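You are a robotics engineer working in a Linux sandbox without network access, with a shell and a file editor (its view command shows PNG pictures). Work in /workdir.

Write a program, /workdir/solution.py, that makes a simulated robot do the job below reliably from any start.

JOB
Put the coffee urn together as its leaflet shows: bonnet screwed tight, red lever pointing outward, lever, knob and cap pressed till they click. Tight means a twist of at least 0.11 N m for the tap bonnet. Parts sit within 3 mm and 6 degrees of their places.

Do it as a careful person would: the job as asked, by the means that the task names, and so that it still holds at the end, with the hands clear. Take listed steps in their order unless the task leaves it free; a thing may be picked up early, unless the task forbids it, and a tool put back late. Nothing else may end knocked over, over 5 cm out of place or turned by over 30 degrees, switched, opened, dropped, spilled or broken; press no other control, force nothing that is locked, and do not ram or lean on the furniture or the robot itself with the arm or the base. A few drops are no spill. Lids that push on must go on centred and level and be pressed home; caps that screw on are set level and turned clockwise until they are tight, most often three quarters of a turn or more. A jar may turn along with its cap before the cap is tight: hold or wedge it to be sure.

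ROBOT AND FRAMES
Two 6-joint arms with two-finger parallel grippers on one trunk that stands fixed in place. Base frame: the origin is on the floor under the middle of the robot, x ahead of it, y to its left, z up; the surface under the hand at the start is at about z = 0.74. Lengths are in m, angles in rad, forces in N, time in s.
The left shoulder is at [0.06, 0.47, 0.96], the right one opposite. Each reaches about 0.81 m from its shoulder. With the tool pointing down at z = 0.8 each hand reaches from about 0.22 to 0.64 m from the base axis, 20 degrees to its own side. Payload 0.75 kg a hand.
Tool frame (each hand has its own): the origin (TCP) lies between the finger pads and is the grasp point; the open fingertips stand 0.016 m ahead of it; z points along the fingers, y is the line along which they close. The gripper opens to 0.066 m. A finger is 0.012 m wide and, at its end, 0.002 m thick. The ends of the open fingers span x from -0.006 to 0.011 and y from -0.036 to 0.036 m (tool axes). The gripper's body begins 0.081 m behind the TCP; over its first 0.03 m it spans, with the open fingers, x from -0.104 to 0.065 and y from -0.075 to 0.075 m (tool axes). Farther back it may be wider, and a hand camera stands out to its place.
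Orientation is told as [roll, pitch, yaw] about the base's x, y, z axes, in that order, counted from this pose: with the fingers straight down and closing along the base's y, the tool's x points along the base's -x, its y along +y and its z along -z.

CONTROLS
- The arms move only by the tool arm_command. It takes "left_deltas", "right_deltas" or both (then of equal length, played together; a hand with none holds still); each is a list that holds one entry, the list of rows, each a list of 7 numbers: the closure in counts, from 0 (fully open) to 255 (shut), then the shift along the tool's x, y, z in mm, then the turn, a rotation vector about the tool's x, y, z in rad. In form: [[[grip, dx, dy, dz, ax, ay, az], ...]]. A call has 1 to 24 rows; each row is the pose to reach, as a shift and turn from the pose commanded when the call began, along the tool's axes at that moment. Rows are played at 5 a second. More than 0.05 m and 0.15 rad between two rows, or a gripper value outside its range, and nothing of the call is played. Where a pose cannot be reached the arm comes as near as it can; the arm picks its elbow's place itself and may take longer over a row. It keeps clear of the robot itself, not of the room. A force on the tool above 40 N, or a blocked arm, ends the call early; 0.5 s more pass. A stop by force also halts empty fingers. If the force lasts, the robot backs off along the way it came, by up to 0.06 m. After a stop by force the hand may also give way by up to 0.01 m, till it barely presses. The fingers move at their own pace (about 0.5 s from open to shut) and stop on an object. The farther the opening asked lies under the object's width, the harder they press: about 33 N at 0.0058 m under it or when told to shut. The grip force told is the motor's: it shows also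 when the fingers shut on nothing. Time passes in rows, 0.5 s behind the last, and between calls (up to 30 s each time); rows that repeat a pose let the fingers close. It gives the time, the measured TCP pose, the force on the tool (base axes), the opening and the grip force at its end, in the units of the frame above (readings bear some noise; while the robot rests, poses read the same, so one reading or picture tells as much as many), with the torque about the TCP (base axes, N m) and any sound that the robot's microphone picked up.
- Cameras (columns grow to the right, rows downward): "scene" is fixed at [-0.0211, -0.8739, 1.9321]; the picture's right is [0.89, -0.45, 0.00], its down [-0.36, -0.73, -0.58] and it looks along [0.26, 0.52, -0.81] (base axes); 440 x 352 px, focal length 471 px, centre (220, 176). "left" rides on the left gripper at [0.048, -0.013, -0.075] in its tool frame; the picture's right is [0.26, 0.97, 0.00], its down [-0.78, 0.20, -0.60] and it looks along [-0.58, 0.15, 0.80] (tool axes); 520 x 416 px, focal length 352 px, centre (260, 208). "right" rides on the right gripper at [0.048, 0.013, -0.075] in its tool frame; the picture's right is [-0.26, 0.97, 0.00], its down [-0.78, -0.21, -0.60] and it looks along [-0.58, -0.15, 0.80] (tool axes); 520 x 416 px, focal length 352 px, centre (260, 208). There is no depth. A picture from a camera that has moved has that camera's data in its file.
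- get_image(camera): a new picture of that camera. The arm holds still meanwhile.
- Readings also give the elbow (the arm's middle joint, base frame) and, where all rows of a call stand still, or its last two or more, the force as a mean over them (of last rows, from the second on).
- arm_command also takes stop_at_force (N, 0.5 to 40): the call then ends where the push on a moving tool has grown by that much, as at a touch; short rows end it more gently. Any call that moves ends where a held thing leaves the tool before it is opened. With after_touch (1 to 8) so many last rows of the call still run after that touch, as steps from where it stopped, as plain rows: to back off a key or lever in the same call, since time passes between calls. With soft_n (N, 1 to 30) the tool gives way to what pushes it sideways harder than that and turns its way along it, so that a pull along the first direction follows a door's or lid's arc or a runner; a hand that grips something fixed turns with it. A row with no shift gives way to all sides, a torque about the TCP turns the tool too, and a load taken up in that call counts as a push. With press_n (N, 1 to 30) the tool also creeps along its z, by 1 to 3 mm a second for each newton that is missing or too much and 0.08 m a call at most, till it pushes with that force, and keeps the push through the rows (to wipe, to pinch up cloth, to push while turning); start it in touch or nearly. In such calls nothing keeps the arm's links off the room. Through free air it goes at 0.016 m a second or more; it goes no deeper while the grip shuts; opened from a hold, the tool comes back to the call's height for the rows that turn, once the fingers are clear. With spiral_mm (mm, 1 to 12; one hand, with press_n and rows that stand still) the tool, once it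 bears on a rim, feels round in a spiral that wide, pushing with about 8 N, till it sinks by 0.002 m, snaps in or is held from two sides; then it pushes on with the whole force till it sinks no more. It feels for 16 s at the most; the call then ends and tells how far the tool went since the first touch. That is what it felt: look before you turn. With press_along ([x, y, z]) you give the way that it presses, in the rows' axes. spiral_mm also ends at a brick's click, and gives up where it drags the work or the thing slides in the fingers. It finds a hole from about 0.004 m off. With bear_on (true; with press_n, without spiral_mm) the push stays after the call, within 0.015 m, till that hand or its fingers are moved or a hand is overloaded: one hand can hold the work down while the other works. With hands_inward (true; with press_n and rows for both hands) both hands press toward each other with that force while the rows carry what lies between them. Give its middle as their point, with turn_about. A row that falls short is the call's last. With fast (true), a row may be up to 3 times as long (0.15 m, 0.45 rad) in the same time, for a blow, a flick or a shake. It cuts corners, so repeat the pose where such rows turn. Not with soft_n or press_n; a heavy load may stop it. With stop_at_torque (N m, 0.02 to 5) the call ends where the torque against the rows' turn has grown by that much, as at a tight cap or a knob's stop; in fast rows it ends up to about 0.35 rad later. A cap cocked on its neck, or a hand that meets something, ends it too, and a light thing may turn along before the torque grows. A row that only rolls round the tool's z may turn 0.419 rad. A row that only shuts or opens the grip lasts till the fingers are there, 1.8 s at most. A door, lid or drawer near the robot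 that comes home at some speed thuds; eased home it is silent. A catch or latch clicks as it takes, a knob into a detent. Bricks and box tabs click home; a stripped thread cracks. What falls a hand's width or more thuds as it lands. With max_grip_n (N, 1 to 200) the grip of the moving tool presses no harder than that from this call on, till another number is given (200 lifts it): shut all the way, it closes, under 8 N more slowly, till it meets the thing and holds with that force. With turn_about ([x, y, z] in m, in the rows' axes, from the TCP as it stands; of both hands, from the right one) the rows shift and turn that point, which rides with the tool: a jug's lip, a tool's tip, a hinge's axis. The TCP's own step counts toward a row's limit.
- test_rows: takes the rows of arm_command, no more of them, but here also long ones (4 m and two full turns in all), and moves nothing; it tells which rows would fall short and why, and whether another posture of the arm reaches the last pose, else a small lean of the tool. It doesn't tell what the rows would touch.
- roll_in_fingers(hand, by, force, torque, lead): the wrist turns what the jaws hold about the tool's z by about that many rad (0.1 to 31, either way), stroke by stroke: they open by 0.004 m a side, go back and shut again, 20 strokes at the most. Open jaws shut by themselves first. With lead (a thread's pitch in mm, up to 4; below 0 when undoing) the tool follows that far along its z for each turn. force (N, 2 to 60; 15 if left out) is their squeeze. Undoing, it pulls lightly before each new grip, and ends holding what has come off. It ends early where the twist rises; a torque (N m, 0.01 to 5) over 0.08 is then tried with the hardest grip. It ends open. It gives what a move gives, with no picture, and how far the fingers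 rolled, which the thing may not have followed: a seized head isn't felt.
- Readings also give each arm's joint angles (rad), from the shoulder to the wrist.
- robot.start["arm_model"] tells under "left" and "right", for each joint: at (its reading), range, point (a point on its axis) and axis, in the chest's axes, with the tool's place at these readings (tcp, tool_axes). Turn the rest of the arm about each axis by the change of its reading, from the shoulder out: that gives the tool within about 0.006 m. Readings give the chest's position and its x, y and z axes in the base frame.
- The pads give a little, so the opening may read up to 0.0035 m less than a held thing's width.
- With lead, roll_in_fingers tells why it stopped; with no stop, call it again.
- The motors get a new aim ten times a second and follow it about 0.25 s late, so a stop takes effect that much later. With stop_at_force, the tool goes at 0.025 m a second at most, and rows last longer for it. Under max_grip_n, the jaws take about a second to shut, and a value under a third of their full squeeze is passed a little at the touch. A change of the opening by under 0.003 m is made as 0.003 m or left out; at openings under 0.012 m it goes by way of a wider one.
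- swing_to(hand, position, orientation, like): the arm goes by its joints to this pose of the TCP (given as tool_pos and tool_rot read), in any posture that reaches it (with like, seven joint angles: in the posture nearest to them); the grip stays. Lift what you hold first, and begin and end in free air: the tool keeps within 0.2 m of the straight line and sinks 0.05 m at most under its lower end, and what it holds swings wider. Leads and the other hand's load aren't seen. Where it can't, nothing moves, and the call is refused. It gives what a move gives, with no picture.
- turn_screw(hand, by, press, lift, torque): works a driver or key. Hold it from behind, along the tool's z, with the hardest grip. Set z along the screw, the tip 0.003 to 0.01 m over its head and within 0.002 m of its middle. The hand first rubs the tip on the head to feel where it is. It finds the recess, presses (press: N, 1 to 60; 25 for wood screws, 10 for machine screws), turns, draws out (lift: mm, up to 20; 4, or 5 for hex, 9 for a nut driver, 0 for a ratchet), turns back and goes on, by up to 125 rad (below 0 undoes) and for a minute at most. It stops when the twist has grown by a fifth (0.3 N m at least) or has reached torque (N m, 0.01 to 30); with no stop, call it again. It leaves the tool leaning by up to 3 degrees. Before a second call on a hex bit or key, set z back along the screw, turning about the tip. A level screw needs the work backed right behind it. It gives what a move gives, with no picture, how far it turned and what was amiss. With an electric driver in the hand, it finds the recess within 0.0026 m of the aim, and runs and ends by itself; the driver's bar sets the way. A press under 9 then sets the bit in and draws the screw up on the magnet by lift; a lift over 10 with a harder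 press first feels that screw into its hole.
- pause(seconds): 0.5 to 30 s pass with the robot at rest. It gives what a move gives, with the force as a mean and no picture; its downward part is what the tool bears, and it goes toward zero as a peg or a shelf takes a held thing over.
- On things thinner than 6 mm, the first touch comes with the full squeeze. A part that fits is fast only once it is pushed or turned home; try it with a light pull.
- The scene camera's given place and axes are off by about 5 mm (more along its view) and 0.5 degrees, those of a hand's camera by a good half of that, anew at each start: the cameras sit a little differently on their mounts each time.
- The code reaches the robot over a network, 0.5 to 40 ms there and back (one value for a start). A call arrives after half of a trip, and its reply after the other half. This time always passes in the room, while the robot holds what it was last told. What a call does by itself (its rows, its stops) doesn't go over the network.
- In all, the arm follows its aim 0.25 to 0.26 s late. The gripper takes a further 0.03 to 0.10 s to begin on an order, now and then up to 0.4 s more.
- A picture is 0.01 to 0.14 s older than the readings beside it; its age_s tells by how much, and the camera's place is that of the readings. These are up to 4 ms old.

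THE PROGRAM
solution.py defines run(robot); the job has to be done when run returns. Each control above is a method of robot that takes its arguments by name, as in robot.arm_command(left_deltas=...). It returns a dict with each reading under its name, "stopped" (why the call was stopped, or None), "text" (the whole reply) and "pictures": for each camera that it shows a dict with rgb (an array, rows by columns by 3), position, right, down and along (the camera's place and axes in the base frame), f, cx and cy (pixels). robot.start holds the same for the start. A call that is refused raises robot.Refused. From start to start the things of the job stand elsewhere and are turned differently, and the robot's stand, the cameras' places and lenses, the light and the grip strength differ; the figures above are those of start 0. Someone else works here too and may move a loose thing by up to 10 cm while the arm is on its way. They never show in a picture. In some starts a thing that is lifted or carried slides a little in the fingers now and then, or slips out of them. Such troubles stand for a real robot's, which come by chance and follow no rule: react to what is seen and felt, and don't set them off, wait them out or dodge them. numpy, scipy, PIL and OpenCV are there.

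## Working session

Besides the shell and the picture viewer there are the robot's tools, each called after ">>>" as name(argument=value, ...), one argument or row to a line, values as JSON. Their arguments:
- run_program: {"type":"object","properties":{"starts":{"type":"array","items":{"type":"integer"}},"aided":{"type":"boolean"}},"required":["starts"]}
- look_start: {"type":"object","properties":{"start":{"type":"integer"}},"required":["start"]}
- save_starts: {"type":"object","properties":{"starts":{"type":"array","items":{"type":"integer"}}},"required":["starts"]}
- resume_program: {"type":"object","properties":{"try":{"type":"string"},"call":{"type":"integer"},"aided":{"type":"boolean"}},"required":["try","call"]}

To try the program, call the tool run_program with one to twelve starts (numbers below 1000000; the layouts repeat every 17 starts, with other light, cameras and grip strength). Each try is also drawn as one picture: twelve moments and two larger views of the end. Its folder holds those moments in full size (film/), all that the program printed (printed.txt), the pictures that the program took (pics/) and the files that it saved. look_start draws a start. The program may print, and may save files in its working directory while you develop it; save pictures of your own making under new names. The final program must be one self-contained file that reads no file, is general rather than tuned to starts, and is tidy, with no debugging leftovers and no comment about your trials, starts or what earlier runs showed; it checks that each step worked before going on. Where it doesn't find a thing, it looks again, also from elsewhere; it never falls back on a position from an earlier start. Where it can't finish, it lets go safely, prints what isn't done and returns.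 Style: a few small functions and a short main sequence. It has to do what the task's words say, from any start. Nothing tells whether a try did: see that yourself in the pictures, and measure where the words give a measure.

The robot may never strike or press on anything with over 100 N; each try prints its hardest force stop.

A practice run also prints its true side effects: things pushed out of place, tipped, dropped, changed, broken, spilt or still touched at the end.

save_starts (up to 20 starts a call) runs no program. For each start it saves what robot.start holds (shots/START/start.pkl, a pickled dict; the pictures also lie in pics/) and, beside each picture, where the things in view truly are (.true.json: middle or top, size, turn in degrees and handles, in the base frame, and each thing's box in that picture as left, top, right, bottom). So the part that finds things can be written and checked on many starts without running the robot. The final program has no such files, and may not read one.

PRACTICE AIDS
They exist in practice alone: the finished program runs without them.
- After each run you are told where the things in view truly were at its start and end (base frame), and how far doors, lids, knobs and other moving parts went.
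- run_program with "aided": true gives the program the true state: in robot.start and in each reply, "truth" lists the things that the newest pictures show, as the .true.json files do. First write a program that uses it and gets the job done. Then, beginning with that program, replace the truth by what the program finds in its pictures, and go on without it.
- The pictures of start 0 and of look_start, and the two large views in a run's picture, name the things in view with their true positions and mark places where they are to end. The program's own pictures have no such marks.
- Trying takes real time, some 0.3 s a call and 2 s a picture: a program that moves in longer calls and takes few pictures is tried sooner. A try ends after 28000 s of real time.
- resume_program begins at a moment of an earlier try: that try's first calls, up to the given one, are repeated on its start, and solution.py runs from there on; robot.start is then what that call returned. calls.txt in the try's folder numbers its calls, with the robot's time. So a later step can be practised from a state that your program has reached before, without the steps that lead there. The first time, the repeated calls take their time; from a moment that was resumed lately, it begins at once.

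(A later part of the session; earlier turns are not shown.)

View /workdir/view/s0.png

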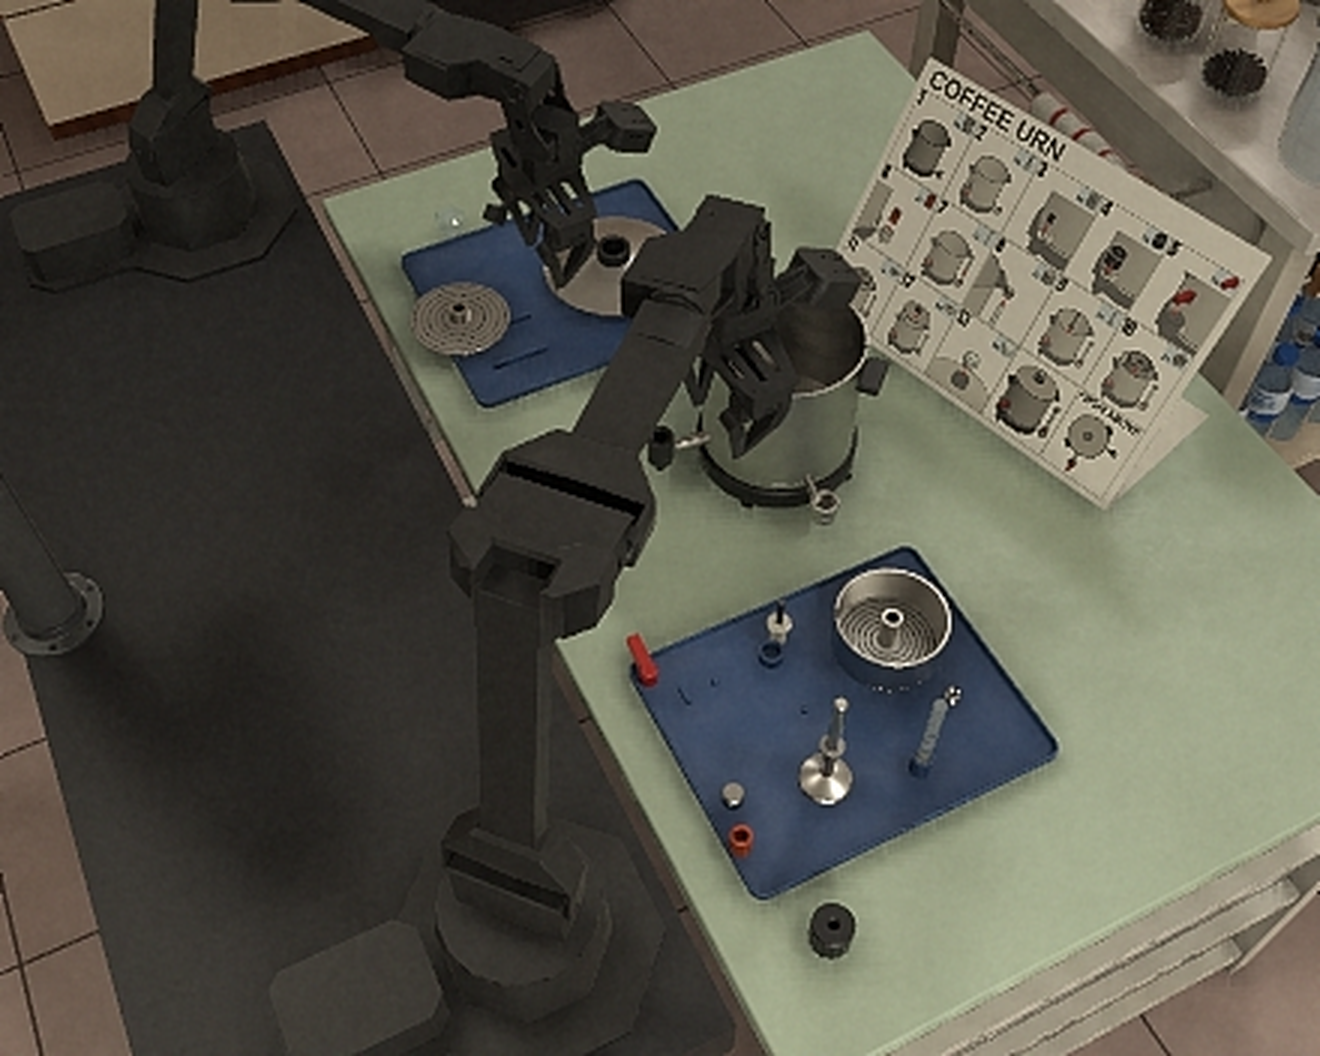

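```bash
cd /workdir; python3 -c "
from PIL import Image
for k,ss in enumerate([range(1,7),range(7,13),range(13,17)]):
    M=Image.new('RGB',(660*3,528*2))
    for i,s in enumerate(ss):
        im=Image.open(f'shots/{s}/pics/000_scene.png').resize((660,528),Image.LANCZOS)
        M.paste(im,(660*(i%3),528*(i//3)))
    M.save(f'view/m{k}.png')
"; for s in 0 1 2 3 4 5 6 7 8 9; do cat shots/$s/pics/000_scene.json; echo; done; for s in 0 1 2 3 4 ; do cat shots/$s/pics/000_left.json; echo; done; pip list 2>/dev/null; which gcc g++ cc
```

```text
{"position": [-0.0211, -0.8739, 1.9321], "right": [0.8943, -0.4474, 0.0], "down": [-0.3635, -0.7266, -0.583], "along": [0.2608, 0.5214, -0.8125], "f": 471.1, "cx": 220.0, "cy": 176.0, "age_s": 0.086}
{"position": [-0.0009, -0.7473, 1.6365], "right": [0.8859, -0.4638, 0.0], "down": [-0.3467, -0.6623, -0.6642], "along": [0.3081, 0.5884, -0.7476], "f": 422.6, "cx": 220.0, "cy": 176.0, "age_s": 0.107}
{"position": [0.0637, -0.8249, 2.0331], "right": [0.9179, -0.3968, 0.0], "down": [-0.3396, -0.7856, -0.5173], "along": [0.2052, 0.4748, -0.8558], "f": 479.7, "cx": 220.0, "cy": 176.0, "age_s": 0.042}
{"position": [0.1165, -0.633, 1.7533], "right": [0.9069, -0.4213, 0.0], "down": [-0.3748, -0.8067, -0.457], "along": [0.1926, 0.4145, -0.8895], "f": 347.7, "cx": 220.0, "cy": 176.0, "age_s": 0.09}
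{"position": [0.1334, -0.777, 2.0115], "right": [0.9591, -0.283, 0.0], "down": [-0.2368, -0.8023, -0.5479], "along": [0.1551, 0.5255, -0.8365], "f": 448.7, "cx": 220.0, "cy": 176.0, "age_s": 0.019}
{"position": [0.1178, -0.6262, 1.7583], "right": [0.9424, -0.3346, 0.0], "down": [-0.2769, -0.7797, -0.5616], "along": [0.1879, 0.5292, -0.8274], "f": 346.6, "cx": 220.0, "cy": 176.0, "age_s": 0.081}
{"position": [-0.0872, -1.2348, 2.2019], "right": [0.9429, -0.3331, 0.0], "down": [-0.2511, -0.7107, -0.6572], "along": [0.2189, 0.6197, -0.7537], "f": 483.6, "cx": 220.0, "cy": 176.0, "age_s": 0.046}
{"position": [0.1123, -1.3387, 1.3135], "right": [0.9684, -0.2493, 0.0], "down": [-0.0875, -0.34, -0.9363], "along": [0.2334, 0.9068, -0.3511], "f": 483.6, "cx": 220.0, "cy": 176.0, "age_s": 0.024}
{"position": [-0.3118, 0.8137, 2.3243], "right": [-0.7282, -0.6854, 0.0], "down": [-0.5481, 0.5822, -0.6005], "along": [0.4116, -0.4373, -0.7996], "f": 483.6, "cx": 220.0, "cy": 176.0, "age_s": 0.097}
{"position": [-0.3643, -0.7414, 2.3425], "right": [0.7199, -0.6941, 0.0], "down": [-0.5633, -0.5842, -0.5843], "along": [0.4056, 0.4207, -0.8115], "f": 483.6, "cx": 220.0, "cy": 176.0, "age_s": 0.031}
{"position": [0.2907, 0.0848, 1.0562], "right": [-0.2515, 0.9677, 0.0157], "down": [0.7842, 0.1942, 0.5893], "along": [0.5673, 0.1606, -0.8078], "f": 352.3, "cx": 260.0, "cy": 208.0, "age_s": 0.102}
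{"position": [0.2914, 0.0855, 1.0567], "right": [-0.2492, 0.9683, 0.0145], "down": [0.7818, 0.1923, 0.593], "along": [0.5715, 0.1591, -0.805], "f": 352.3, "cx": 260.0, "cy": 208.0, "age_s": 0.044}
{"position": [0.2892, 0.0911, 1.0565], "right": [-0.2526, 0.9675, 0.0148], "down": [0.7819, 0.1951, 0.5921], "along": [0.5699, 0.1611, -0.8057], "f": 352.3, "cx": 260.0, "cy": 208.0, "age_s": 0.051}
{"position": [0.2995, 0.0449, 1.0554], "right": [-0.2494, 0.9683, 0.0153], "down": [0.7834, 0.1924, 0.591], "along": [0.5692, 0.1593, -0.8066], "f": 352.3, "cx": 260.0, "cy": 208.0, "age_s": 0.021}
{"position": [0.3019, 0.2153, 1.0955], "right": [-0.2546, 0.9669, 0.0114], "down": [0.7828, 0.1992, 0.5895], "along": [0.5678, 0.1589, -0.8077], "f": 352.3, "cx": 260.0, "cy": 208.0, "age_s": 0.02}which: no gcc in (/usr/local/sbin:/usr/local/bin:/usr/sbin:/usr/bin:/sbin:/bin)
which: no g++ in (/usr/local/sbin:/usr/local/bin:/usr/sbin:/usr/bin:/sbin:/bin)
which: no cc in (/usr/local/sbin:/usr/local/bin:/usr/sbin:/usr/bin:/sbin:/bin)
```

View /workdir/view/m0.png

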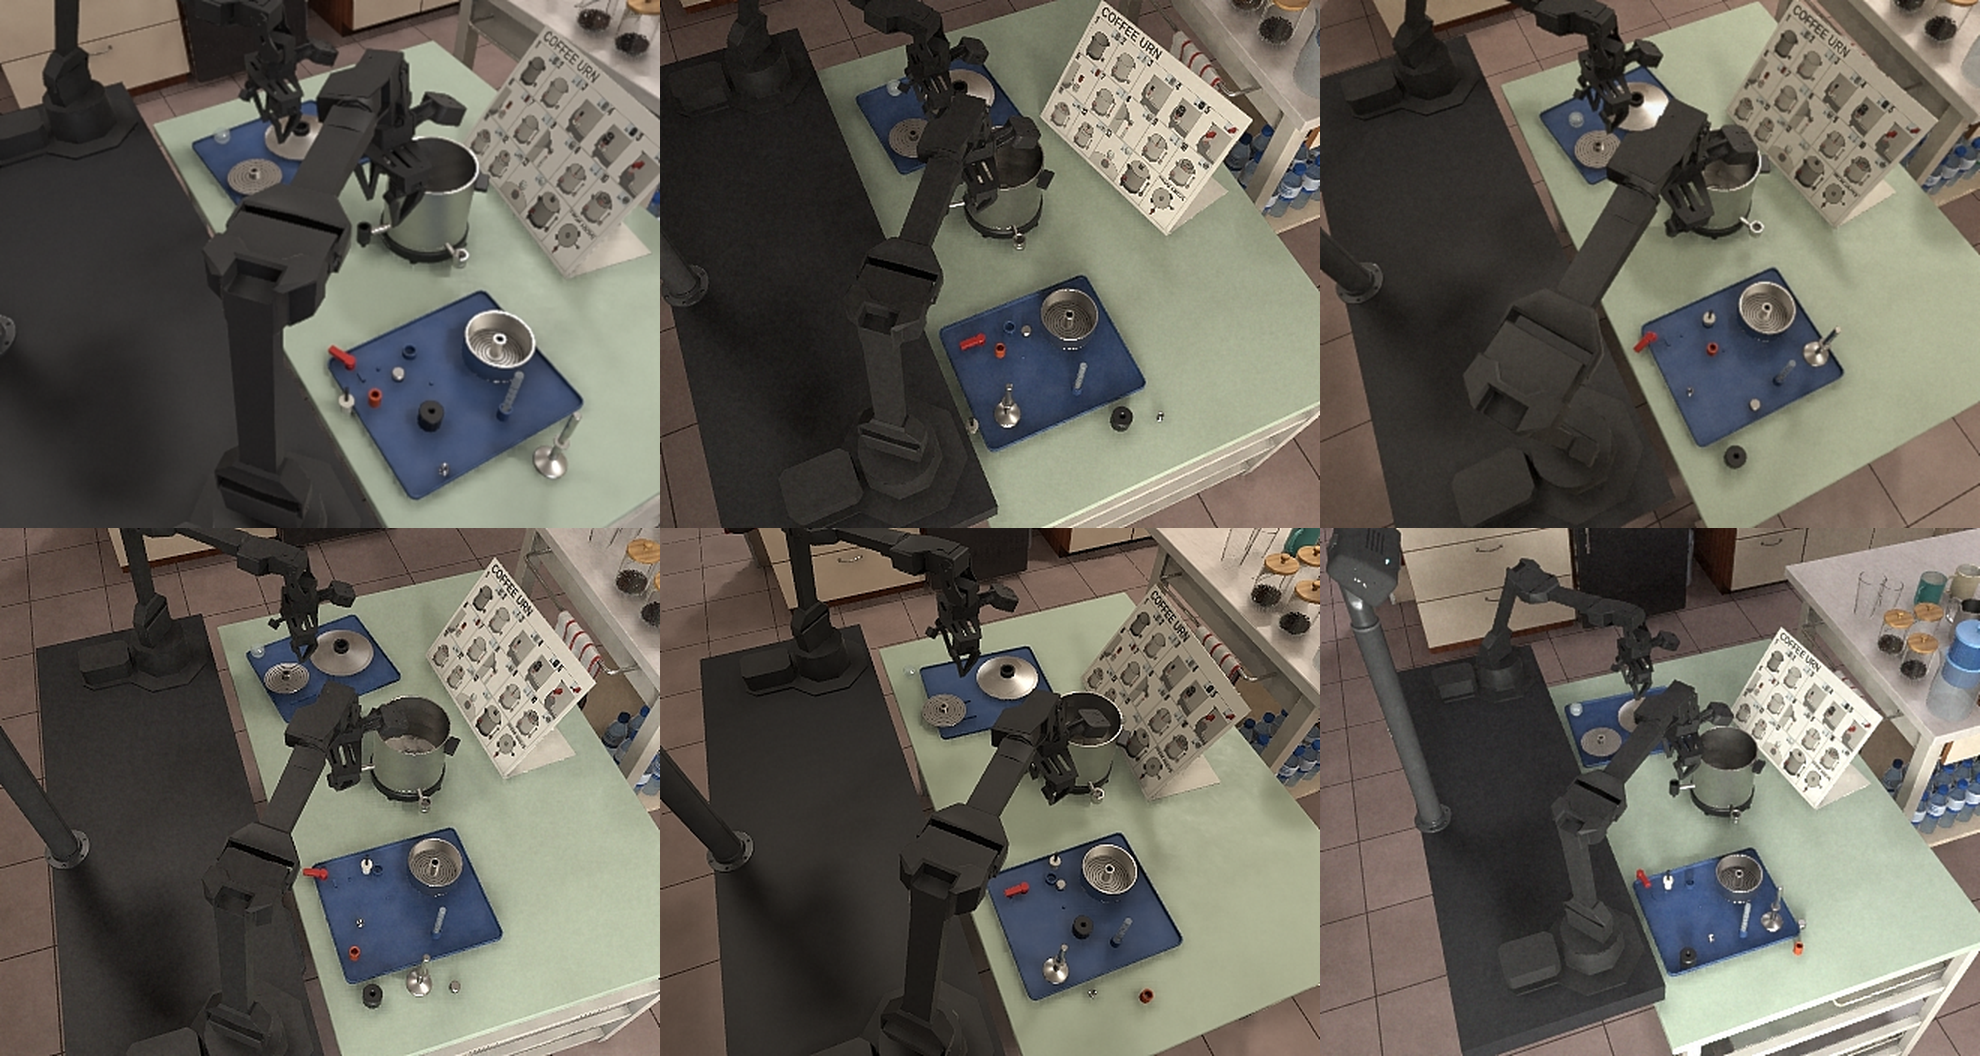

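View /workdir/view/m1.png

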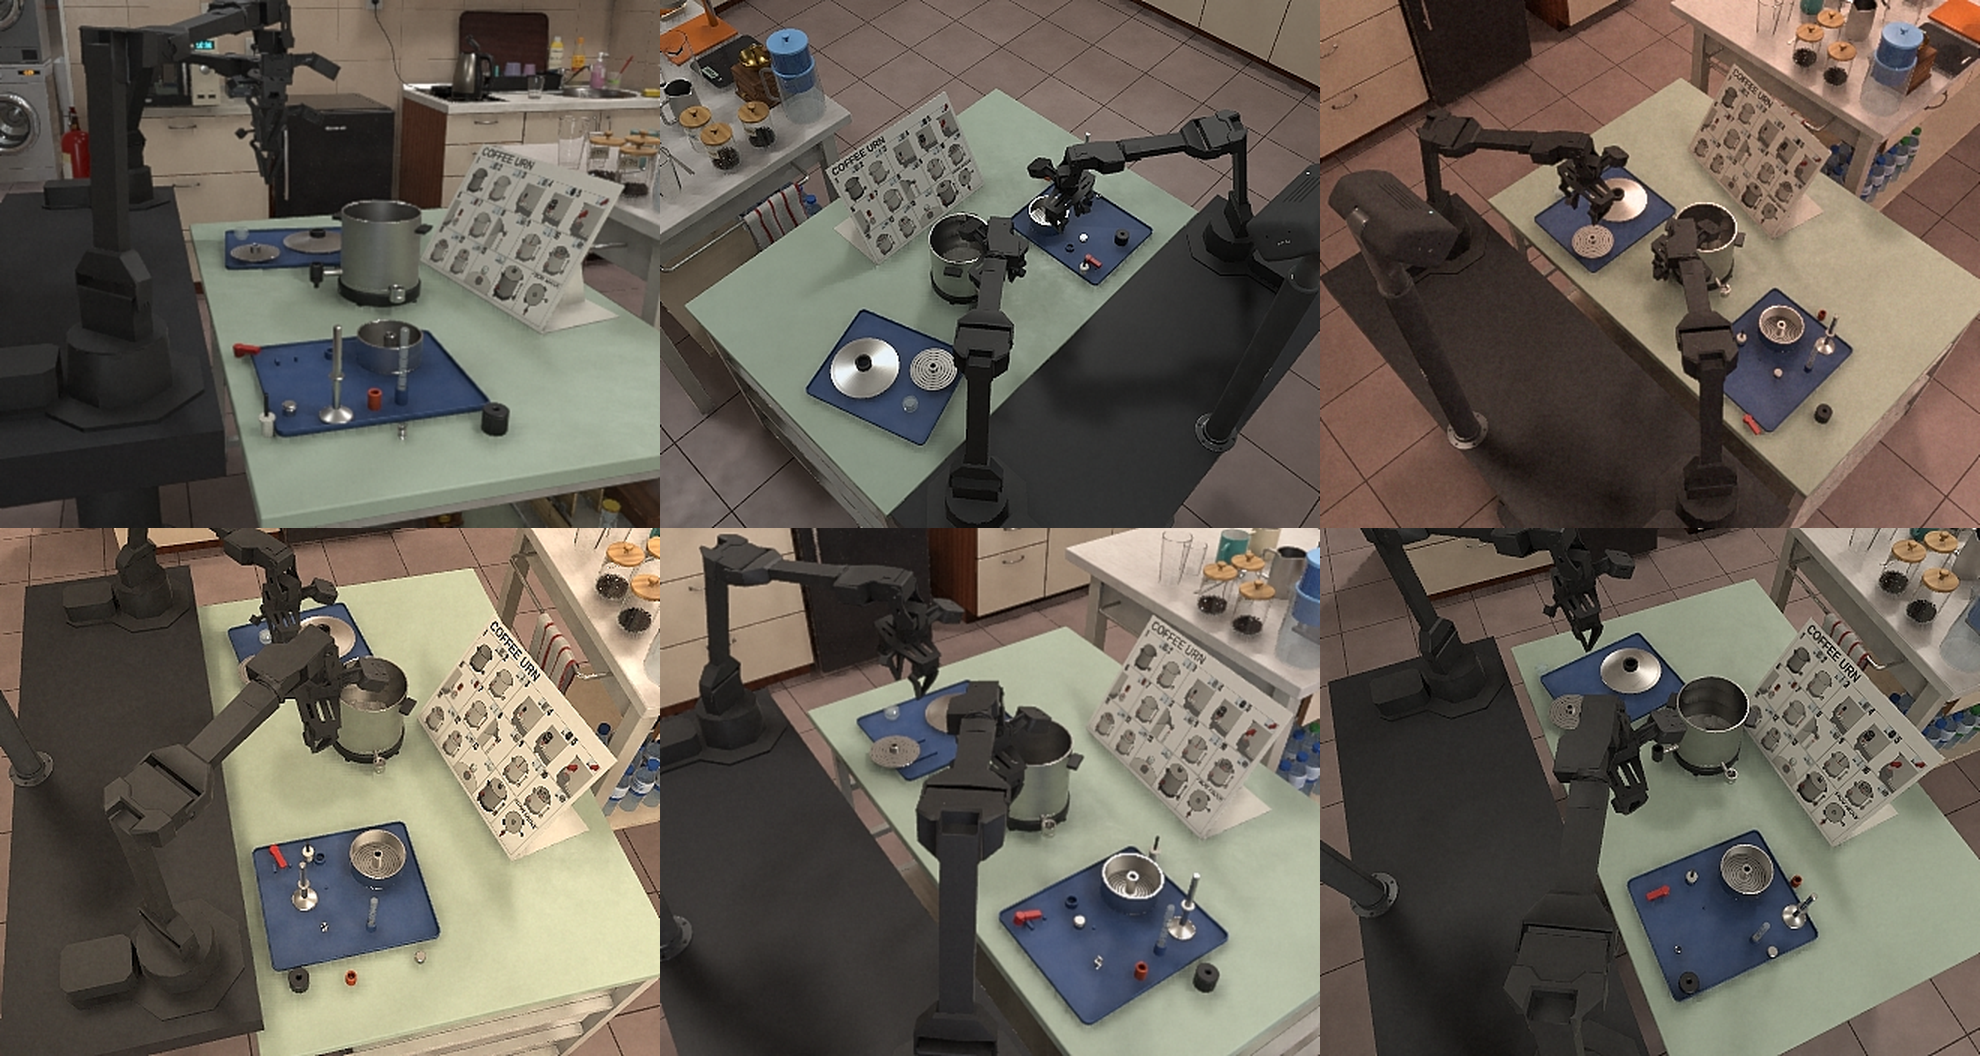

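```bash
cd /workdir; python3 -c "
import numpy, scipy, cv2, PIL; print(numpy.__version__, scipy.__version__, cv2.__version__, PIL.__version__)
import importlib
for m in ['matplotlib','sklearn','torch','mujoco','numba','skimage']:
    try: importlib.import_module(m); print(m,'yes')
    except Exception as e: print(m,'no')
import json, numpy as np
c=json.load(open('shots/0/pics/000_scene.json'))
def ray(u,v): return np.array(c['along'])+np.array(c['right'])*(u-c['cx'])/c['f']+np.array(c['down'])*(v-c['cy'])/c['f']
def hit(u,v,z):
    d=ray(u,v);p=np.array(c['position']);return p+d*(z-p[2])/d[2]
print(hit(1105/3,505/3,.74),hit(870/3,340/3,.74),hit(1205/3,412/3,.74), hit(1270/3,258/3,1.0),hit(932/3,58/3,1.0))
print(hit(325/3,200/3,.74),hit(868/3,32/3,.74),hit(775/3,1050/3,.74))
"
cat > dev/base.py <<'E'
import numpy as np, pickle, time
from scipy.spatial.transform import Rotation as Rot
R0 = np.diag([-1.0, 1.0, -1.0])
def rpy2R(r): return Rot.from_euler('xyz', r).as_matrix() @ R0
def R2rpy(R): return Rot.from_matrix(R @ R0).as_euler('xyz')
class Arm:
    def __init__(s, robot, name):
        s.robot, s.name, s.grip = robot, name, 0
        s.take(robot.start)
    def take(s, r):
        s.r = r
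        s.p = np.array(r[s.name + '_tool_pos']); s.R = rpy2R(r[s.name + '_tool_rot'])
        s.f = np.array(r[s.name + '_contact_force']); s.w = r[s.name + '_gripper_width']
        s.q = np.array(r[s.name + '_joint angles']); s.tq = np.array(r[s.name + '_wrist_torque'])
        return r
    def rows(s, rows, **kw):
        return s.take(s.robot.arm_command(**{s.name + '_deltas': [[list(map(float, x)) for x in rows]]}, **kw))
    def go(s, p, R=None, step=0.04, turn=0.12, **kw):
        R = s.R if R is None else R
        d = s.R.T @ (np.array(p) - s.p); a = Rot.from_matrix(s.R.T @ R).as_rotvec()
        n = int(max(1, np.ceil(np.linalg.norm(d) / step), np.ceil(np.linalg.norm(a) / turn)))
        m = min(n, 24)
        r = s.rows([[s.grip, *(d * 1000 * k / n), *(a * k / n)] for k in range(1, m + 1)], **kw)
        return s.go(p, R, step, turn, **kw) if n > m else r
    def look(s):
        return s.take(s.robot.get_image(camera=s.name))['pictures'][s.name]
def cam_pose(arm, eye, target, up=None):
    """tool pose that puts the camera at eye looking at target"""
    sg = 1 if arm == 'left' else -1
    along_t = np.array([-0.58, 0.15 * sg, 0.80]); along_t /= np.linalg.norm(along_t)
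    right_t = np.array([0.26 * sg, 0.97, 0]); right_t -= along_t * (along_t @ right_t); right_t /= np.linalg.norm(right_t)
    Ct = np.c_[right_t, np.cross(along_t, right_t), along_t]
    a = np.array(target, float) - eye; a /= np.linalg.norm(a)
    r = np.cross([0, 0, 1], a) if up is None else np.cross(up, a); r /= np.linalg.norm(r)
    C = np.c_[r, np.cross(a, r), a]
    R = C @ Ct.T
    return np.array(eye) - R @ np.array([0.048, -0.013 * sg, -0.075]), R
E
cat > dev/e1.py <<'E'
def run(robot):
    A = Arm(robot, 'right'); L = Arm(robot, 'left')
    r = L.go([0.3, 0.35, 1.05]); print(r.keys()); print(r['text'])
    r = A.go([0.36, -0.2, 1.1]); print(r['text'])
    for y in (-0.16, -0.04, 0.08):
        for z in (0.95, 0.85):
            tgt = np.array([0.70 + (z - 0.74) * 0.55, y, z])
            eye = tgt + np.array([-0.17, 0, 0.13]) * (1 if z > 0.9 else 1.15)+ [0,0,0.03*(z<0.9)]
            p, R = cam_pose('right', eye, tgt + [0, 0, 0.03])
            r = A.go(p, R); r = A.go(p, R)
            print(p, A.p, r['stopped'], R2rpy(R), R2rpy(A.R))
            A.look()
    print(A.r['text'])
E
cat dev/base.py dev/e1.py > solution.py
```

```text
2.3.5 1.16.1 4.12.0 12.3.0
matplotlib no
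sklearn no
torch no
mujoco yes
numba no
skimage no
[ 0.79287092 -0.29143718  0.74      ] [0.69589104 0.02076575 0.74      ] [ 0.96965039 -0.23702624  0.74      ] [ 0.93109294 -0.25290908  1.        ] [0.81333003 0.14605591 1.        ]
[0.21334629 0.52747363 0.74      ] [0.99861149 0.51952116 0.74      ] [ 0.21006522 -0.62265165  0.74      ]
```

>>> run_program(
  starts=[0],
  aided=true,
)

```text
start 0: the program crashed; ended at 5 s after 5 calls; force stops 0; side effects: none; picture: runs/003_start0/film.png
truly, at the start (base frame, m): coffee urn middle [0.494, -0.076, 0.827], turned -97.0 degrees; pump tube middle [0.371, -0.421, 0.817], turned 15.0 degrees; grounds basket middle [0.5, -0.32, 0.768], turned -90.0 degrees; water spreader middle [0.286, 0.265, 0.762], turned 107.0 degrees; urn lid middle [0.483, 0.267, 0.763], turned -113.0 degrees; tap plunger middle [0.406, -0.269, 0.777], turned -123.0 degrees; gauge seal middle [0.27, -0.444, 0.757], turned 33.0 degrees; gauge tube middle [0.455, -0.45, 0.805], turned -90.0 degrees; sight knob middle [0.336, 0.423, 0.754], turned -78.0 degrees; tap bonnet middle [0.301, -0.55, 0.757], turned -53.0 degrees; tap lever middle [0.274, -0.238, 0.754], turned 176.0 degrees; gauge cap middle [0.286, -0.401, 0.752], turned 6.0 degrees; parts tray middle [0.42, 0.265, 0.746], turned -90.0 degrees; parts tray middle [0.42, -0.365, 0.755], turned -90.0 degrees
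truly, at the end (base frame, m): coffee urn middle [0.494, -0.076, 0.827], turned -97.0 degrees; pump tube middle [0.371, -0.421, 0.817], turned 15.0 degrees; grounds basket middle [0.5, -0.32, 0.768], turned -90.0 degrees; water spreader middle [0.286, 0.265, 0.762], turned 107.0 degrees; urn lid middle [0.483, 0.267, 0.763], turned -113.0 degrees; tap plunger middle [0.406, -0.269, 0.777], turned -123.0 degrees; gauge seal middle [0.27, -0.444, 0.757], turned 33.0 degrees; gauge tube middle [0.455, -0.45, 0.805], turned -90.0 degrees; sight knob middle [0.336, 0.423, 0.754], turned -78.0 degrees; tap bonnet middle [0.301, -0.55, 0.757], turned -53.0 degrees; tap lever middle [0.274, -0.238, 0.754], turned 176.0 degrees; gauge cap middle [0.286, -0.401, 0.752], turned 6.0 degrees; parts tray middle [0.42, 0.265, 0.746], turned -90.0 degrees; parts tray middle [0.42, -0.365, 0.755], turned -90.0 degrees; coffee urn leaflet middle [0.821, -0.055, 0.873], turned -73.0 degrees
_elbow', "left joints allow a turn about the tool's z of", 'chest position', 'chest axes', 'truth', 'pictures'])
t: 1.9
left_tool_pos: [0.3032, 0.3501, 1.0498]
left_tool_rot: [0.005, 0.011, -0.002]
left_contact_force: [3.0, -1.8, 1.4]
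left_wrist_torque: [-0.05, -0.12, -0.04]
left_gripper_width: 0.066
left_grasp_force: 0.0
left_joint angles: [0.459, -0.281, 0.0, 1.902, 0.0, 1.532, 0.456]
left_elbow: [0.0371, 0.482, 1.2648]
right_tool_pos: [0.3661, -0.2001, 1.0289]
right_tool_rot: [-0.01, 0.01, 0.005]
right_contact_force: [0.1, 0.2, -0.1]
right_wrist_torque: [0.01, 0.07, 0.01]
right_gripper_width: 0.066
right_grasp_force: 0.0
right_joint angles: [0.723, 0.178, 0.0, 1.447, 0.0, 1.532, 0.716]
right_elbow: [0.1441, -0.3961, 1.2449]
left joints allow a turn about the tool's z of: [3.491, -2.618]
chest position: [0.0002, 0.0001, 0.96]
chest axes: [[1.0, 0.0, 0.0], [0.0, 1.0, 0.0], [0.0, 0.0, 1.0]]
t: 2.9
left_tool_pos: [0.3027, 0.3503, 1.0498]
left_tool_rot: [0.005, 0.012, -0.002]
left_contact_force: [3.9, -1.9, 0.6]
left_wrist_torque: [-0.01, -0.12, -0.01]
left_gripper_width: 0.066
left_grasp_force: 0.0
left_joint angles: [0.457, -0.283, 0.0, 1.902, 0.002, 1.534, 0.456]
left_elbow: [0.0359, 0.482, 1.2647]
right_tool_pos: [0.3598, -0.2014, 1.093]
right_tool_rot: [-0.017, 0.019, 0.007]
right_contact_force: [-1.6, -2.4, -2.9]
right_wrist_torque: [0.06, -0.01, 0.02]
right_gripper_width: 0.066
right_grasp_force: 0.1
right_joint angles: [0.73, 0.176, 0.0, 1.234, 0.0, 1.758, 0.723]
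right_elbow: [0.143, -0.3959, 1.2451]
right joints allow a turn about the tool's z of: [2.269, -3.665]
chest position: [0.0002, 0.0001, 0.96]
chest axes: [[1.0, 0.0, 0.0], [0.0, 1.0, 0.0], [0.0, 0.0, 1.0]]
[ 0.72032499 -0.16060386  1.03001144] [ 0.5282 -0.1798  1.0703] None [-0.1106928  -0.3813552   0.27925862] [-0.036 -0.178  0.127]
Traceback (most recent call last):
  File "solution.py", line 49, in run
    A.look()
    ~~~~~~^^
  File "solution.py", line 26, in look
    return s.take(s.robot.get_image(camera=s.name))['pictures'][s.name]
           ~~~~~~^^^^^^^^^^^^^^^^^^^^^^^^^^^^^^^^^^
  File "solution.py", line 12, in take
    s.p = np.array(r[s.name + '_tool_pos']); s.R = rpy2R(r[s.name + '_tool_rot'])
                   ~^^^^^^^^^^^^^^^^^^^^^^
KeyError: 'right_tool_pos'
```

```bash
cd /workdir; ls -R runs/003_start0 | head -40; cat runs/003_start0/calls.txt | cut -c1-300; cat > dev/kin.py <<'E'
import numpy as np
from scipy.spatial.transform import Rotation as Rot
def rotv(v):
    a = np.linalg.norm(v)
    if a < 1e-12: return np.eye(3)
    x, y, z = v / a
    K = np.array([[0, -z, y], [z, 0, -x], [-y, x, 0]])
    return np.eye(3) + np.sin(a) * K + (1 - np.cos(a)) * K @ K
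class Kin:
    J = [0, 1, 3, 4, 5, 6]
    def __init__(s, start, name):
        m = start['arm_model'][name]; c = np.array(start['chest position'])
        s.at = np.array(m['at']); s.pt = np.array(m['point']) + c; s.ax = np.array(m['axis']); s.rng = np.array(m['range'])
        s.tcp = np.array(m['tcp']) + c; s.R = Rot.from_matrix(np.array(m['tool_axes']).T).as_matrix()
    def fk(s, q, jac=False):
        R, t, P, A = np.eye(3), np.zeros(3), [], []
        for j in s.J:
            P.append(R @ s.pt[j] + t); A.append(R @ s.ax[j])
            Q = rotv(s.ax[j] / np.linalg.norm(s.ax[j]) * (q[j] - s.at[j]))
            t = t + R @ (s.pt[j] - Q @ s.pt[j]); R = R @ Q
        p = R @ s.tcp + t
        if not jac: return p, R @ s.R
        P, A = np.array(P), np.array(A)
        return p, R @ s.R, np.r_[np.cross(A, p - P).T, A.T], P
    def ik(s, p, R, q0, it=60):
        q = np.array(q0, float)
        for _ in range(it):
            p1, R1, J, _ = s.fk(q, True)
            e = np.r_[p - p1, 0.3 * Rot.from_matrix(R @ R1.T).as_rotvec()]
            if np.linalg.norm(e) < 1e-4: return q
            J[3:] *= 0.3
            d = J.T @ np.linalg.solve(J @ J.T + 1e-4 * np.eye(6), e)
            q[s.J] += d * min(1, 0.4 / np.abs(d).max())
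            q = np.clip(q, s.rng[:, 0], s.rng[:, 1])
        return None
E
python3 -c "
import sys,pickle; sys.path.insert(0,'dev')
from kin import *; from base import *
np.set_printoptions(precision=4,suppress=True)
s=pickle.load(open('shots/0/start.pkl','rb'))
for n in ['left','right']:
    K=Kin(s,n)
    p,R,J,P=K.fk(np.zeros(7),True); print(p,R,P,J[3:].T,sep='\n')
K=Kin(s,'left');p,R=K.fk([0.459, -0.281, 0.0, 1.902, 0.0, 1.532, 0.456]);print(p,R2rpy(R))
K=Kin(s,'right');p,R=K.fk([0.73, 0.176, 0.0, 1.234, 0.0, 1.758, 0.723]);print(p,R2rpy(R))
"

```

```text
runs/003_start0:
calls.txt
film
film.png
pics
printed.txt
solution.py

runs/003_start0/film:
00_0s.png
01_0s.png
02_0s.png
03_5s.png
04_5s.png
05_5s.png
06_5s.png
07_5s.png
08_5s.png
09_5s.png
10_5s.png
11_5s.png

runs/003_start0/pics:
000_left.json
000_left.png
000_right.json
000_right.png
000_scene.json
000_scene.png
006_right.json
006_right.png
1 1.9 s arm_command
2 2.9 s arm_command
3 4.5 s arm_command
4 5.2 s arm_command
5 5.2 s get_image
[0.1195 0.4701 1.7596]
[[ 1.      0.0009 -0.0009]
 [-0.0009  1.     -0.0001]
 [ 0.0009  0.0001  1.    ]]
[[0.0602 0.4701 0.9119]
 [0.0602 0.4701 0.96  ]
 [0.1198 0.4701 1.26  ]
 [0.1197 0.4701 1.46  ]
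 [0.1197 0.4701 1.5599]
 [0.1197 0.47   1.6646]]
[[ 0.      0.     -1.    ]
 [ 0.      1.      0.    ]
 [ 0.      1.     -0.    ]
 [-0.     -0.     -1.    ]
 [ 0.0001  1.      0.0001]
 [ 0.0001  0.0001 -1.    ]]
[ 0.1197 -0.4699  1.7597]
[[ 1.     -0.0009 -0.0007]
 [ 0.0009  1.      0.    ]
 [ 0.0007 -0.      1.    ]]
[[ 0.0602 -0.4699  0.912 ]
 [ 0.0602 -0.4699  0.96  ]
 [ 0.1198 -0.4699  1.26  ]
 [ 0.1198 -0.4699  1.46  ]
 [ 0.1198 -0.4699  1.5599]
 [ 0.1198 -0.4699  1.6647]]
[[ 0.      0.      1.    ]
 [-0.      1.      0.    ]
 [-0.      1.     -0.    ]
 [ 0.     -0.      1.    ]
 [-0.      1.     -0.    ]
 [ 0.0001 -0.      1.    ]]
[0.3036 0.3498 1.05  ] [ 0.005   0.0094 -0.0023]
[ 0.3599 -0.2019  1.0933] [-0.0176  0.019   0.0061]
```

```bash
cd /workdir; cat > dev/kin.py <<'E'
import numpy as np
from scipy.spatial.transform import Rotation as Rot
def Rz(a): c, s = np.cos(a), np.sin(a); return np.array([[c, -s, 0], [s, c, 0], [0, 0, 1]])
def Ry(a): c, s = np.cos(a), np.sin(a); return np.array([[c, 0, s], [0, 1, 0], [-s, 0, c]])
def Rx(a): c, s = np.cos(a), np.sin(a); return np.array([[1, 0, 0], [0, c, -s], [0, s, c]])
def wrap(a): return (a + np.pi) % (2 * np.pi) - np.pi
LO = np.array([-3.054, -1.815, 0.035, -3.054, -1.832, -3.054]); HI = np.array([3.054, 1.221, 3.106, 3.054, 2.199, 3.054])
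def shoulder(name): return np.array([0.06, 0.47 if name == 'left' else -0.47, 0.96])
def fk(name, q):
    sg = -1 if name == 'left' else 1
    R = Rz(sg * q[0]) @ Ry(q[1]); e = shoulder(name) + R @ [0.05955, 0, 0.3]
    R = R @ Ry(q[2]); w = e + R @ [0, 0, 0.3]
    R = R @ Rz(-q[3]) @ Ry(q[4]) @ Rz(-q[5])
    return w + R[:, 2] * 0.1997, R, e, w
def ik(name, p, R, flip=False):
    sg = -1 if name == 'left' else 1
    w = p - 0.1997 * R[:, 2] - shoulder(name)
    yaw = np.arctan2(w[1], w[0]); r = np.hypot(w[0], w[1]); D = np.linalg.norm(w)
    a, b, off = np.hypot(0.05955, 0.3), 0.3, np.arctan2(0.05955, 0.3)
    c = (D * D - a * a - b * b) / (2 * a * b)
    if abs(c) > 1: return None
    bend = np.arccos(c)
    q2 = np.arctan2(r, w[2]) - np.arctan2(b * np.sin(bend), a + b * np.cos(bend)) - off
    q3 = bend + off
    M = (Rz(yaw) @ Ry(q2 + q3)).T @ R
    q5 = np.arccos(np.clip(M[2, 2], -1, 1)); q4 = -np.arctan2(M[1, 2], M[0, 2]); q6 = -np.arctan2(M[2, 1], -M[2, 0])
    if flip: q4, q5, q6 = wrap(q4 + np.pi), -q5, wrap(q6 + np.pi)
    q = np.array([sg * yaw, q2, q3, q4, q5, q6])
    return q if np.all(q > LO) and np.all(q < HI) else None
E
python3 -c "
import sys,pickle; sys.path.insert(0,'dev')
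from kin import *; from base import *
np.set_printoptions(precision=4,suppress=True)
for i in range(17):
  s=pickle.load(open(f'shots/{i}/start.pkl','rb'))
  for n in ['left','right']:
    q=np.delete(s[n+'_joint angles'],2);p,R,_,_=fk(n,q)
    print(i,s['chest position'],s[n+'_tool_pos'],p-s[n+'_tool_pos'],ik(n,np.array(s[n+'_tool_pos']),rpy2R(s[n+'_tool_rot']))-q)
" | head -34
cat > dev/e1.py <<'E'
def view(A, eye, tgt, rolls=(0,)):
    for ro in rolls:
        a = np.array(tgt, float) - eye; a /= np.linalg.norm(a)
        up = Rot.from_rotvec(a * ro).as_matrix() @ [0, 0, 1]
        p, R = cam_pose(A.name, np.array(eye, float), tgt, up)
        q = ik(A.name, p, R)
        if q is not None:
            try:
                A.take(A.robot.swing_to(hand=A.name, position=list(p), orientation=list(R2rpy(R)), like=list(np.insert(q, 2, 0))))
            except A.robot.Refused as e:
                print('refused', e); continue
            print('view', np.round(p, 3), A.p, A.r['stopped'], ro)
            return A.look()
    print('no view', eye, tgt)
def run(robot):
    A = Arm(robot, 'right'); L = Arm(robot, 'left')
    r = L.go([0.3, 0.35, 1.05])
    r = A.go([0.36, -0.2, 1.1])
    c = np.array([0.821, -0.055, 0.873]); u = np.array([-np.sin(.297), np.cos(.297), 0]); n = np.array([-np.cos(.297), -np.sin(.297), 0])
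    for arm, ys in ((A, (-0.12, -0.02)), (L, (0.12, 0.03))):
        for y in ys:
            for z in (0.07, -0.06):
                tgt = c + u * y + np.array([0, 0, z]) - n * z * 0.6 + n * 0.02
                for dist in (0.2, 0.24, 0.28, 0.32):
                    eye = tgt + (n * 0.8 + [0, 0, 0.6 if z > 0 else 0.85]) * dist
                    if view(arm, eye, tgt + [0, 0, 0.03], (0, .4, -.4)) is not None: break
        if arm is A: A.take(robot.swing_to(hand='right', position=[0.3, -0.4, 1.05], orientation=[0, 0, 0]))
    print(A.r['text'])
E
python3 - <<'E'
import re
s=open('/workdir/dev/base.py').read()
s=s.replace("return s.take(s.robot.get_image(camera=s.name))['pictures'][s.name]","s.lr = s.robot.get_image(camera=s.name)\n        return s.lr['pictures'][s.name]")
open('/workdir/dev/base.py','w').write(s)
E
cat dev/kin.py dev/base.py dev/e1.py > solution.py
```

```text
0 [0.0002, 0.0001, 0.96] [0.3382, 0.0988, 0.9807] [-0.     -0.0002  0.0004] [-0.0004 -0.0007  0.0024  0.0003 -0.0023  0.0003]
0 [0.0002, 0.0001, 0.96] [0.3662, -0.2002, 1.0289] [-0.0001  0.0003 -0.0001] [-0.0002 -0.0013  0.0014  0.001  -0.0014 -1.4338]
1 [0.0, -0.0, 0.9599] [0.3385, 0.0988, 0.9811] [-0.0001  0.0002  0.0003] [ 0.0002  0.0005  0.0004 -0.0001 -0.0013  0.0001]
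1 [0.0, -0.0, 0.9599] [0.3573, -0.2145, 1.0457] [ 0.0009 -0.0005  0.0002] [-0.0003 -0.0009  0.0017 -0.0054 -0.0006 -1.4036]
2 [-0.0002, -0.0001, 0.9599] [0.3368, 0.1042, 0.9809] [ 0.0001 -0.0001  0.0004] [ 0.0001  0.0003  0.001  -0.0001 -0.0007  0.002 ]
2 [-0.0002, -0.0001, 0.9599] [0.3147, -0.16, 1.0565] [ 0.0008 -0.0009  0.0003] [ 0.001  -0.      0.001  -0.0041 -0.0016 -1.756 ]
3 [0.0001, 0.0, 0.9602] [0.3468, 0.0585, 0.9798] [-0.0003 -0.0001  0.0002] [-0.0007 -0.0008  0.0019  0.0001 -0.0024  0.0012]
3 [0.0001, 0.0, 0.9602] [0.3256, -0.2632, 1.1031] [-0.0009  0.0007  0.0006] [ 0.0002  0.001   0.0008  0.0058 -0.0012 -1.3238]
4 [0.0001, -0.0, 0.9599] [0.3493, 0.2284, 1.0199] [-0.0004  0.0002  0.    ] [ 0.0004  0.0004 -0.0003 -0.0012 -0.0015  0.0023]
4 [0.0001, -0.0, 0.9599] [0.3278, -0.1313, 1.0586] [-0.0011  0.0008  0.0006] [-0.0009 -0.0005  0.0027  0.005  -0.0028 -1.7949]
5 [-0.0001, -0.0, 0.9602] [0.3253, 0.1377, 1.0561] [-0.0001  0.0002 -0.0004] [ 0.0005 -0.0008 -0.0003 -0.001  -0.0011  0.0014]
5 [-0.0001, -0.0, 0.9602] [0.3864, -0.1538, 0.9807] [ 0.0004 -0.0001  0.0005] [-0.0016 -0.0015  0.0039 -0.0055 -0.0037 -1.528 ]
6 [-0.0, 0.0, 0.9601] [0.3426, 0.0838, 1.0312] [-0.0001  0.0001 -0.0004] [ 0.0007  0.0003 -0.0017 -0.0014  0.0008  0.0025]
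6 [-0.0, 0.0, 0.9601] [0.3288, -0.2584, 1.0954] [-0.0003 -0.0002  0.0004] [ 0.0001  0.0014 -0.0003  0.0003 -0.0004 -1.328 ]
7 [0.0, -0.0, 0.9599] [0.3454, 0.0706, 0.9806] [-0.0003 -0.0001 -0.    ] [-0.0003 -0.0002  0.0003 -0.0009 -0.0008  0.0017]
7 [0.0, -0.0, 0.9599] [0.3045, -0.1801, 1.0983] [-0.0006  0.0004  0.    ] [ 0.0003 -0.0005  0.0007  0.0042 -0.0011 -1.7339]
8 [0.0, -0.0, 0.96] [0.3347, 0.1105, 0.9808] [-0.0003 -0.      0.0003] [ 0.0001 -0.0006  0.002  -0.0014 -0.0033  0.0019]
8 [0.0, -0.0, 0.96] [0.3305, -0.1226, 1.0116] [-0.     -0.0002  0.0001] [ 0.0006  0.0003 -0.0001  0.0008 -0.0004 -1.8095]
9 [-0.0001, -0.0, 0.9601] [0.2634, 0.1201, 1.0932] [-0.      0.0002  0.0007] [ 0.0007  0.002  -0.0005 -0.001   0.0007  0.0005]
9 [-0.0001, -0.0, 0.9601] [0.3349, -0.1082, 0.9809] [ 0.0005 -0.0008  0.    ] [ 0.0002  0.0001 -0.0001 -0.0038 -0.0014 -1.828 ]
10 [-0.0002, 0.0002, 0.9599] [0.3389, 0.0962, 0.9809] [-0.     -0.     -0.0004] [ 0.0001 -0.0011  0.0002 -0.0004 -0.0003  0.0009]
10 [-0.0002, 0.0002, 0.9599] [0.344, -0.2372, 1.0966] [-0.0008  0.0005 -0.0007] [ 0.0002 -0.0004 -0.0017  0.0048 -0.0004 -1.3717]
11 [-0.0001, 0.0001, 0.9599] [0.3216, 0.1457, 1.0563] [-0.0002 -0.0003 -0.0001] [-0.0003 -0.0019  0.0022 -0.0013 -0.0023 -0.0003]
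11 [-0.0001, 0.0001, 0.9599] [0.3291, -0.1248, 0.9812] [ 0.0005 -0.0005 -0.    ] [ 0.0004 -0.0009  0.0012 -0.0024 -0.0021 -1.8063]
12 [-0.0, 0.0002, 0.9603] [0.3342, 0.2513, 1.095] [-0.     -0.0003  0.0005] [-0.0003 -0.      0.0017 -0.0008 -0.0006  0.0006]
12 [-0.0, 0.0002, 0.9603] [0.2717, -0.0948, 1.0682] [ 0.0008 -0.0007 -0.    ] [-0.0002  0.0001 -0.0002 -0.0057 -0.0009 -2.1021]
13 [0.0, -0.0001, 0.96] [0.3659, 0.2009, 1.0284] [-0.0001 -0.0002  0.0001] [-0.0001  0.      0.0003 -0.0009  0.0002  0.0018]
13 [0.0, -0.0001, 0.96] [0.3325, -0.1166, 0.9811] [-0.0004  0.0003  0.0006] [-0.0006 -0.0002  0.0025  0.0011 -0.0033 -1.8175]
14 [-0.0001, -0.0001, 0.9602] [0.3881, 0.1496, 0.9806] [ 0.0002  0.0006 -0.0002] [ 0.0017 -0.0001 -0.0005 -0.0012 -0.0011  0.0024]
14 [-0.0001, -0.0001, 0.9602] [0.2979, -0.1904, 1.111] [-0.0003  0.0004 -0.0002] [ 0.0004 -0.0011  0.0008  0.0032 -0.001  -1.7282]
15 [0.0001, 0.0001, 0.96] [0.3357, 0.1079, 1.0168] [-0.0003 -0.0004  0.0002] [-0.0012 -0.0004  0.0014  0.0003 -0.0006  0.0008]
15 [0.0001, 0.0001, 0.96] [0.3743, -0.1842, 0.9814] [-0.      0.0005  0.0004] [-0.      0.0001  0.0013  0.002   0.0001 -1.4699]
16 [0.0, -0.0, 0.9601] [0.3224, 0.144, 1.0453] [-0.0003 -0.0003  0.0004] [-0.0007 -0.0004  0.0019 -0.0006 -0.0019  0.0003]
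16 [0.0, -0.0, 0.9601] [0.3514, -0.2252, 1.0488] [-0.0001 -0.0004  0.    ] [ 0.0014  0.0013 -0.0016  0.0014  0.0003 -1.3914]
```

>>> run_program(
  starts=[0],
)

```text
start 0: the program ran to its end; ended at 4 s after 3 calls; force stops 0; side effects: none; picture: runs/004_start0/film.png
truly, at the start (base frame, m): coffee urn middle [0.494, -0.076, 0.827], turned -97.0 degrees; pump tube middle [0.371, -0.421, 0.817], turned 15.0 degrees; grounds basket middle [0.5, -0.32, 0.768], turned -90.0 degrees; water spreader middle [0.286, 0.265, 0.762], turned 107.0 degrees; urn lid middle [0.483, 0.267, 0.763], turned -113.0 degrees; tap plunger middle [0.406, -0.269, 0.777], turned -123.0 degrees; gauge seal middle [0.27, -0.444, 0.757], turned 33.0 degrees; gauge tube middle [0.455, -0.45, 0.805], turned -90.0 degrees; sight knob middle [0.336, 0.423, 0.754], turned -78.0 degrees; tap bonnet middle [0.301, -0.55, 0.757], turned -53.0 degrees; tap lever middle [0.274, -0.238, 0.754], turned 176.0 degrees; gauge cap middle [0.286, -0.401, 0.752], turned 6.0 degrees; parts tray middle [0.42, 0.265, 0.746], turned -90.0 degrees; parts tray middle [0.42, -0.365, 0.755], turned -90.0 degrees
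truly, at the end (base frame, m): coffee urn middle [0.494, -0.076, 0.827], turned -97.0 degrees; pump tube middle [0.371, -0.421, 0.817], turned 15.0 degrees; grounds basket middle [0.5, -0.32, 0.768], turned -90.0 degrees; water spreader middle [0.286, 0.265, 0.762], turned 107.0 degrees; urn lid middle [0.483, 0.267, 0.763], turned -113.0 degrees; tap plunger middle [0.406, -0.269, 0.777], turned -123.0 degrees; tap spring middle [0.521, -0.402, 0.752], turned -83.0 degrees; gauge seal middle [0.27, -0.444, 0.757], turned 33.0 degrees; gauge tube middle [0.455, -0.45, 0.805], turned -90.0 degrees; sight knob middle [0.336, 0.423, 0.754], turned -78.0 degrees; tap bonnet middle [0.301, -0.55, 0.757], turned -53.0 degrees; tap lever middle [0.274, -0.238, 0.754], turned 176.0 degrees; gauge cap middle [0.286, -0.401, 0.752], turned 6.0 degrees; parts tray middle [0.42, -0.365, 0.755], turned -90.0 degrees; parts tray middle [0.42, 0.265, 0.746], turned -90.0 degrees
 -0.06768601  0.973     ]
no view [ 0.60309787 -0.14260515  1.135     ] [ 0.84788987 -0.06768601  0.973     ]
no view [ 0.62030981 -0.1373374   0.983     ] [ 0.77330481 -0.09051294  0.843     ]
no view [ 0.58971081 -0.14670229  1.017     ] [ 0.77330481 -0.09051294  0.843     ]
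no view [ 0.55911181 -0.15606718  1.051     ] [ 0.77330481 -0.09051294  0.843     ]
no view [ 0.52851281 -0.16543207  1.085     ] [ 0.77330481 -0.09051294  0.843     ]
no view [0.65392347 0.01936015 1.063     ] [0.80691847 0.06618461 0.973     ]
no view [0.62332447 0.00999526 1.087     ] [0.80691847 0.06618461 0.973     ]
no view [5.92725468e-01 6.30369855e-04 1.11100000e+00] [0.80691847 0.06618461 0.973     ]
no view [ 0.56212647 -0.00873452  1.135     ] [0.80691847 0.06618461 0.973     ]
no view [ 0.57933841 -0.00346677  0.983     ] [0.73233341 0.04335769 0.843     ]
no view [ 0.54873941 -0.01283166  1.017     ] [0.73233341 0.04335769 0.843     ]
no view [ 0.51814041 -0.02219655  1.051     ] [0.73233341 0.04335769 0.843     ]
no view [ 0.48754141 -0.03156145  1.085     ] [0.73233341 0.04335769 0.843     ]
no view [ 0.68026223 -0.06669953  1.063     ] [ 0.83325723 -0.01987507  0.973     ]
no view [ 0.64966323 -0.07606443  1.087     ] [ 0.83325723 -0.01987507  0.973     ]
no view [ 0.61906423 -0.08542932  1.111     ] [ 0.83325723 -0.01987507  0.973     ]
no view [ 0.58846523 -0.09479421  1.135     ] [ 0.83325723 -0.01987507  0.973     ]
no view [ 0.60567716 -0.08952646  0.983     ] [ 0.75867216 -0.042702    0.843     ]
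no view [ 0.57507816 -0.09889135  1.017     ] [ 0.75867216 -0.042702    0.843     ]
no view [ 0.54447916 -0.10825624  1.051     ] [ 0.75867216 -0.042702    0.843     ]
no view [ 0.51388016 -0.11762113  1.085     ] [ 0.75867216 -0.042702    0.843     ]
t: 4.4
left_tool_pos: [0.3026, 0.35, 1.0502]
left_tool_rot: [0.005, 0.012, -0.003]
left_contact_force: [3.1, -1.4, 1.7]
left_wrist_torque: [-0.01, -0.1, -0.01]
left_gripper_width: 0.066
left_grasp_force: 0.0
left_joint angles: [0.459, -0.281, 0.0, 1.902, 0.002, 1.536, 0.454]
left_elbow: [0.036, 0.4821, 1.2651]
right_tool_pos: [0.3008, -0.3997, 1.0463]
right_tool_rot: [-0.005, 0.018, -0.002]
right_contact_force: [4.2, 0.5, 2.0]
right_wrist_torque: [-0.04, 0.11, -0.01]
right_gripper_width: 0.066
right_grasp_force: 0.0
right_joint angles: [0.284, -0.342, 0.0, 1.969, 0.0, 1.536, 0.286]
right_elbow: [0.0169, -0.4831, 1.2629]
chest position: [0.0002, 0.0001, 0.96]
chest axes: [[1.0, 0.0, 0.0], [0.0, 1.0, 0.0], [0.0, 0.0, 1.0]]
```

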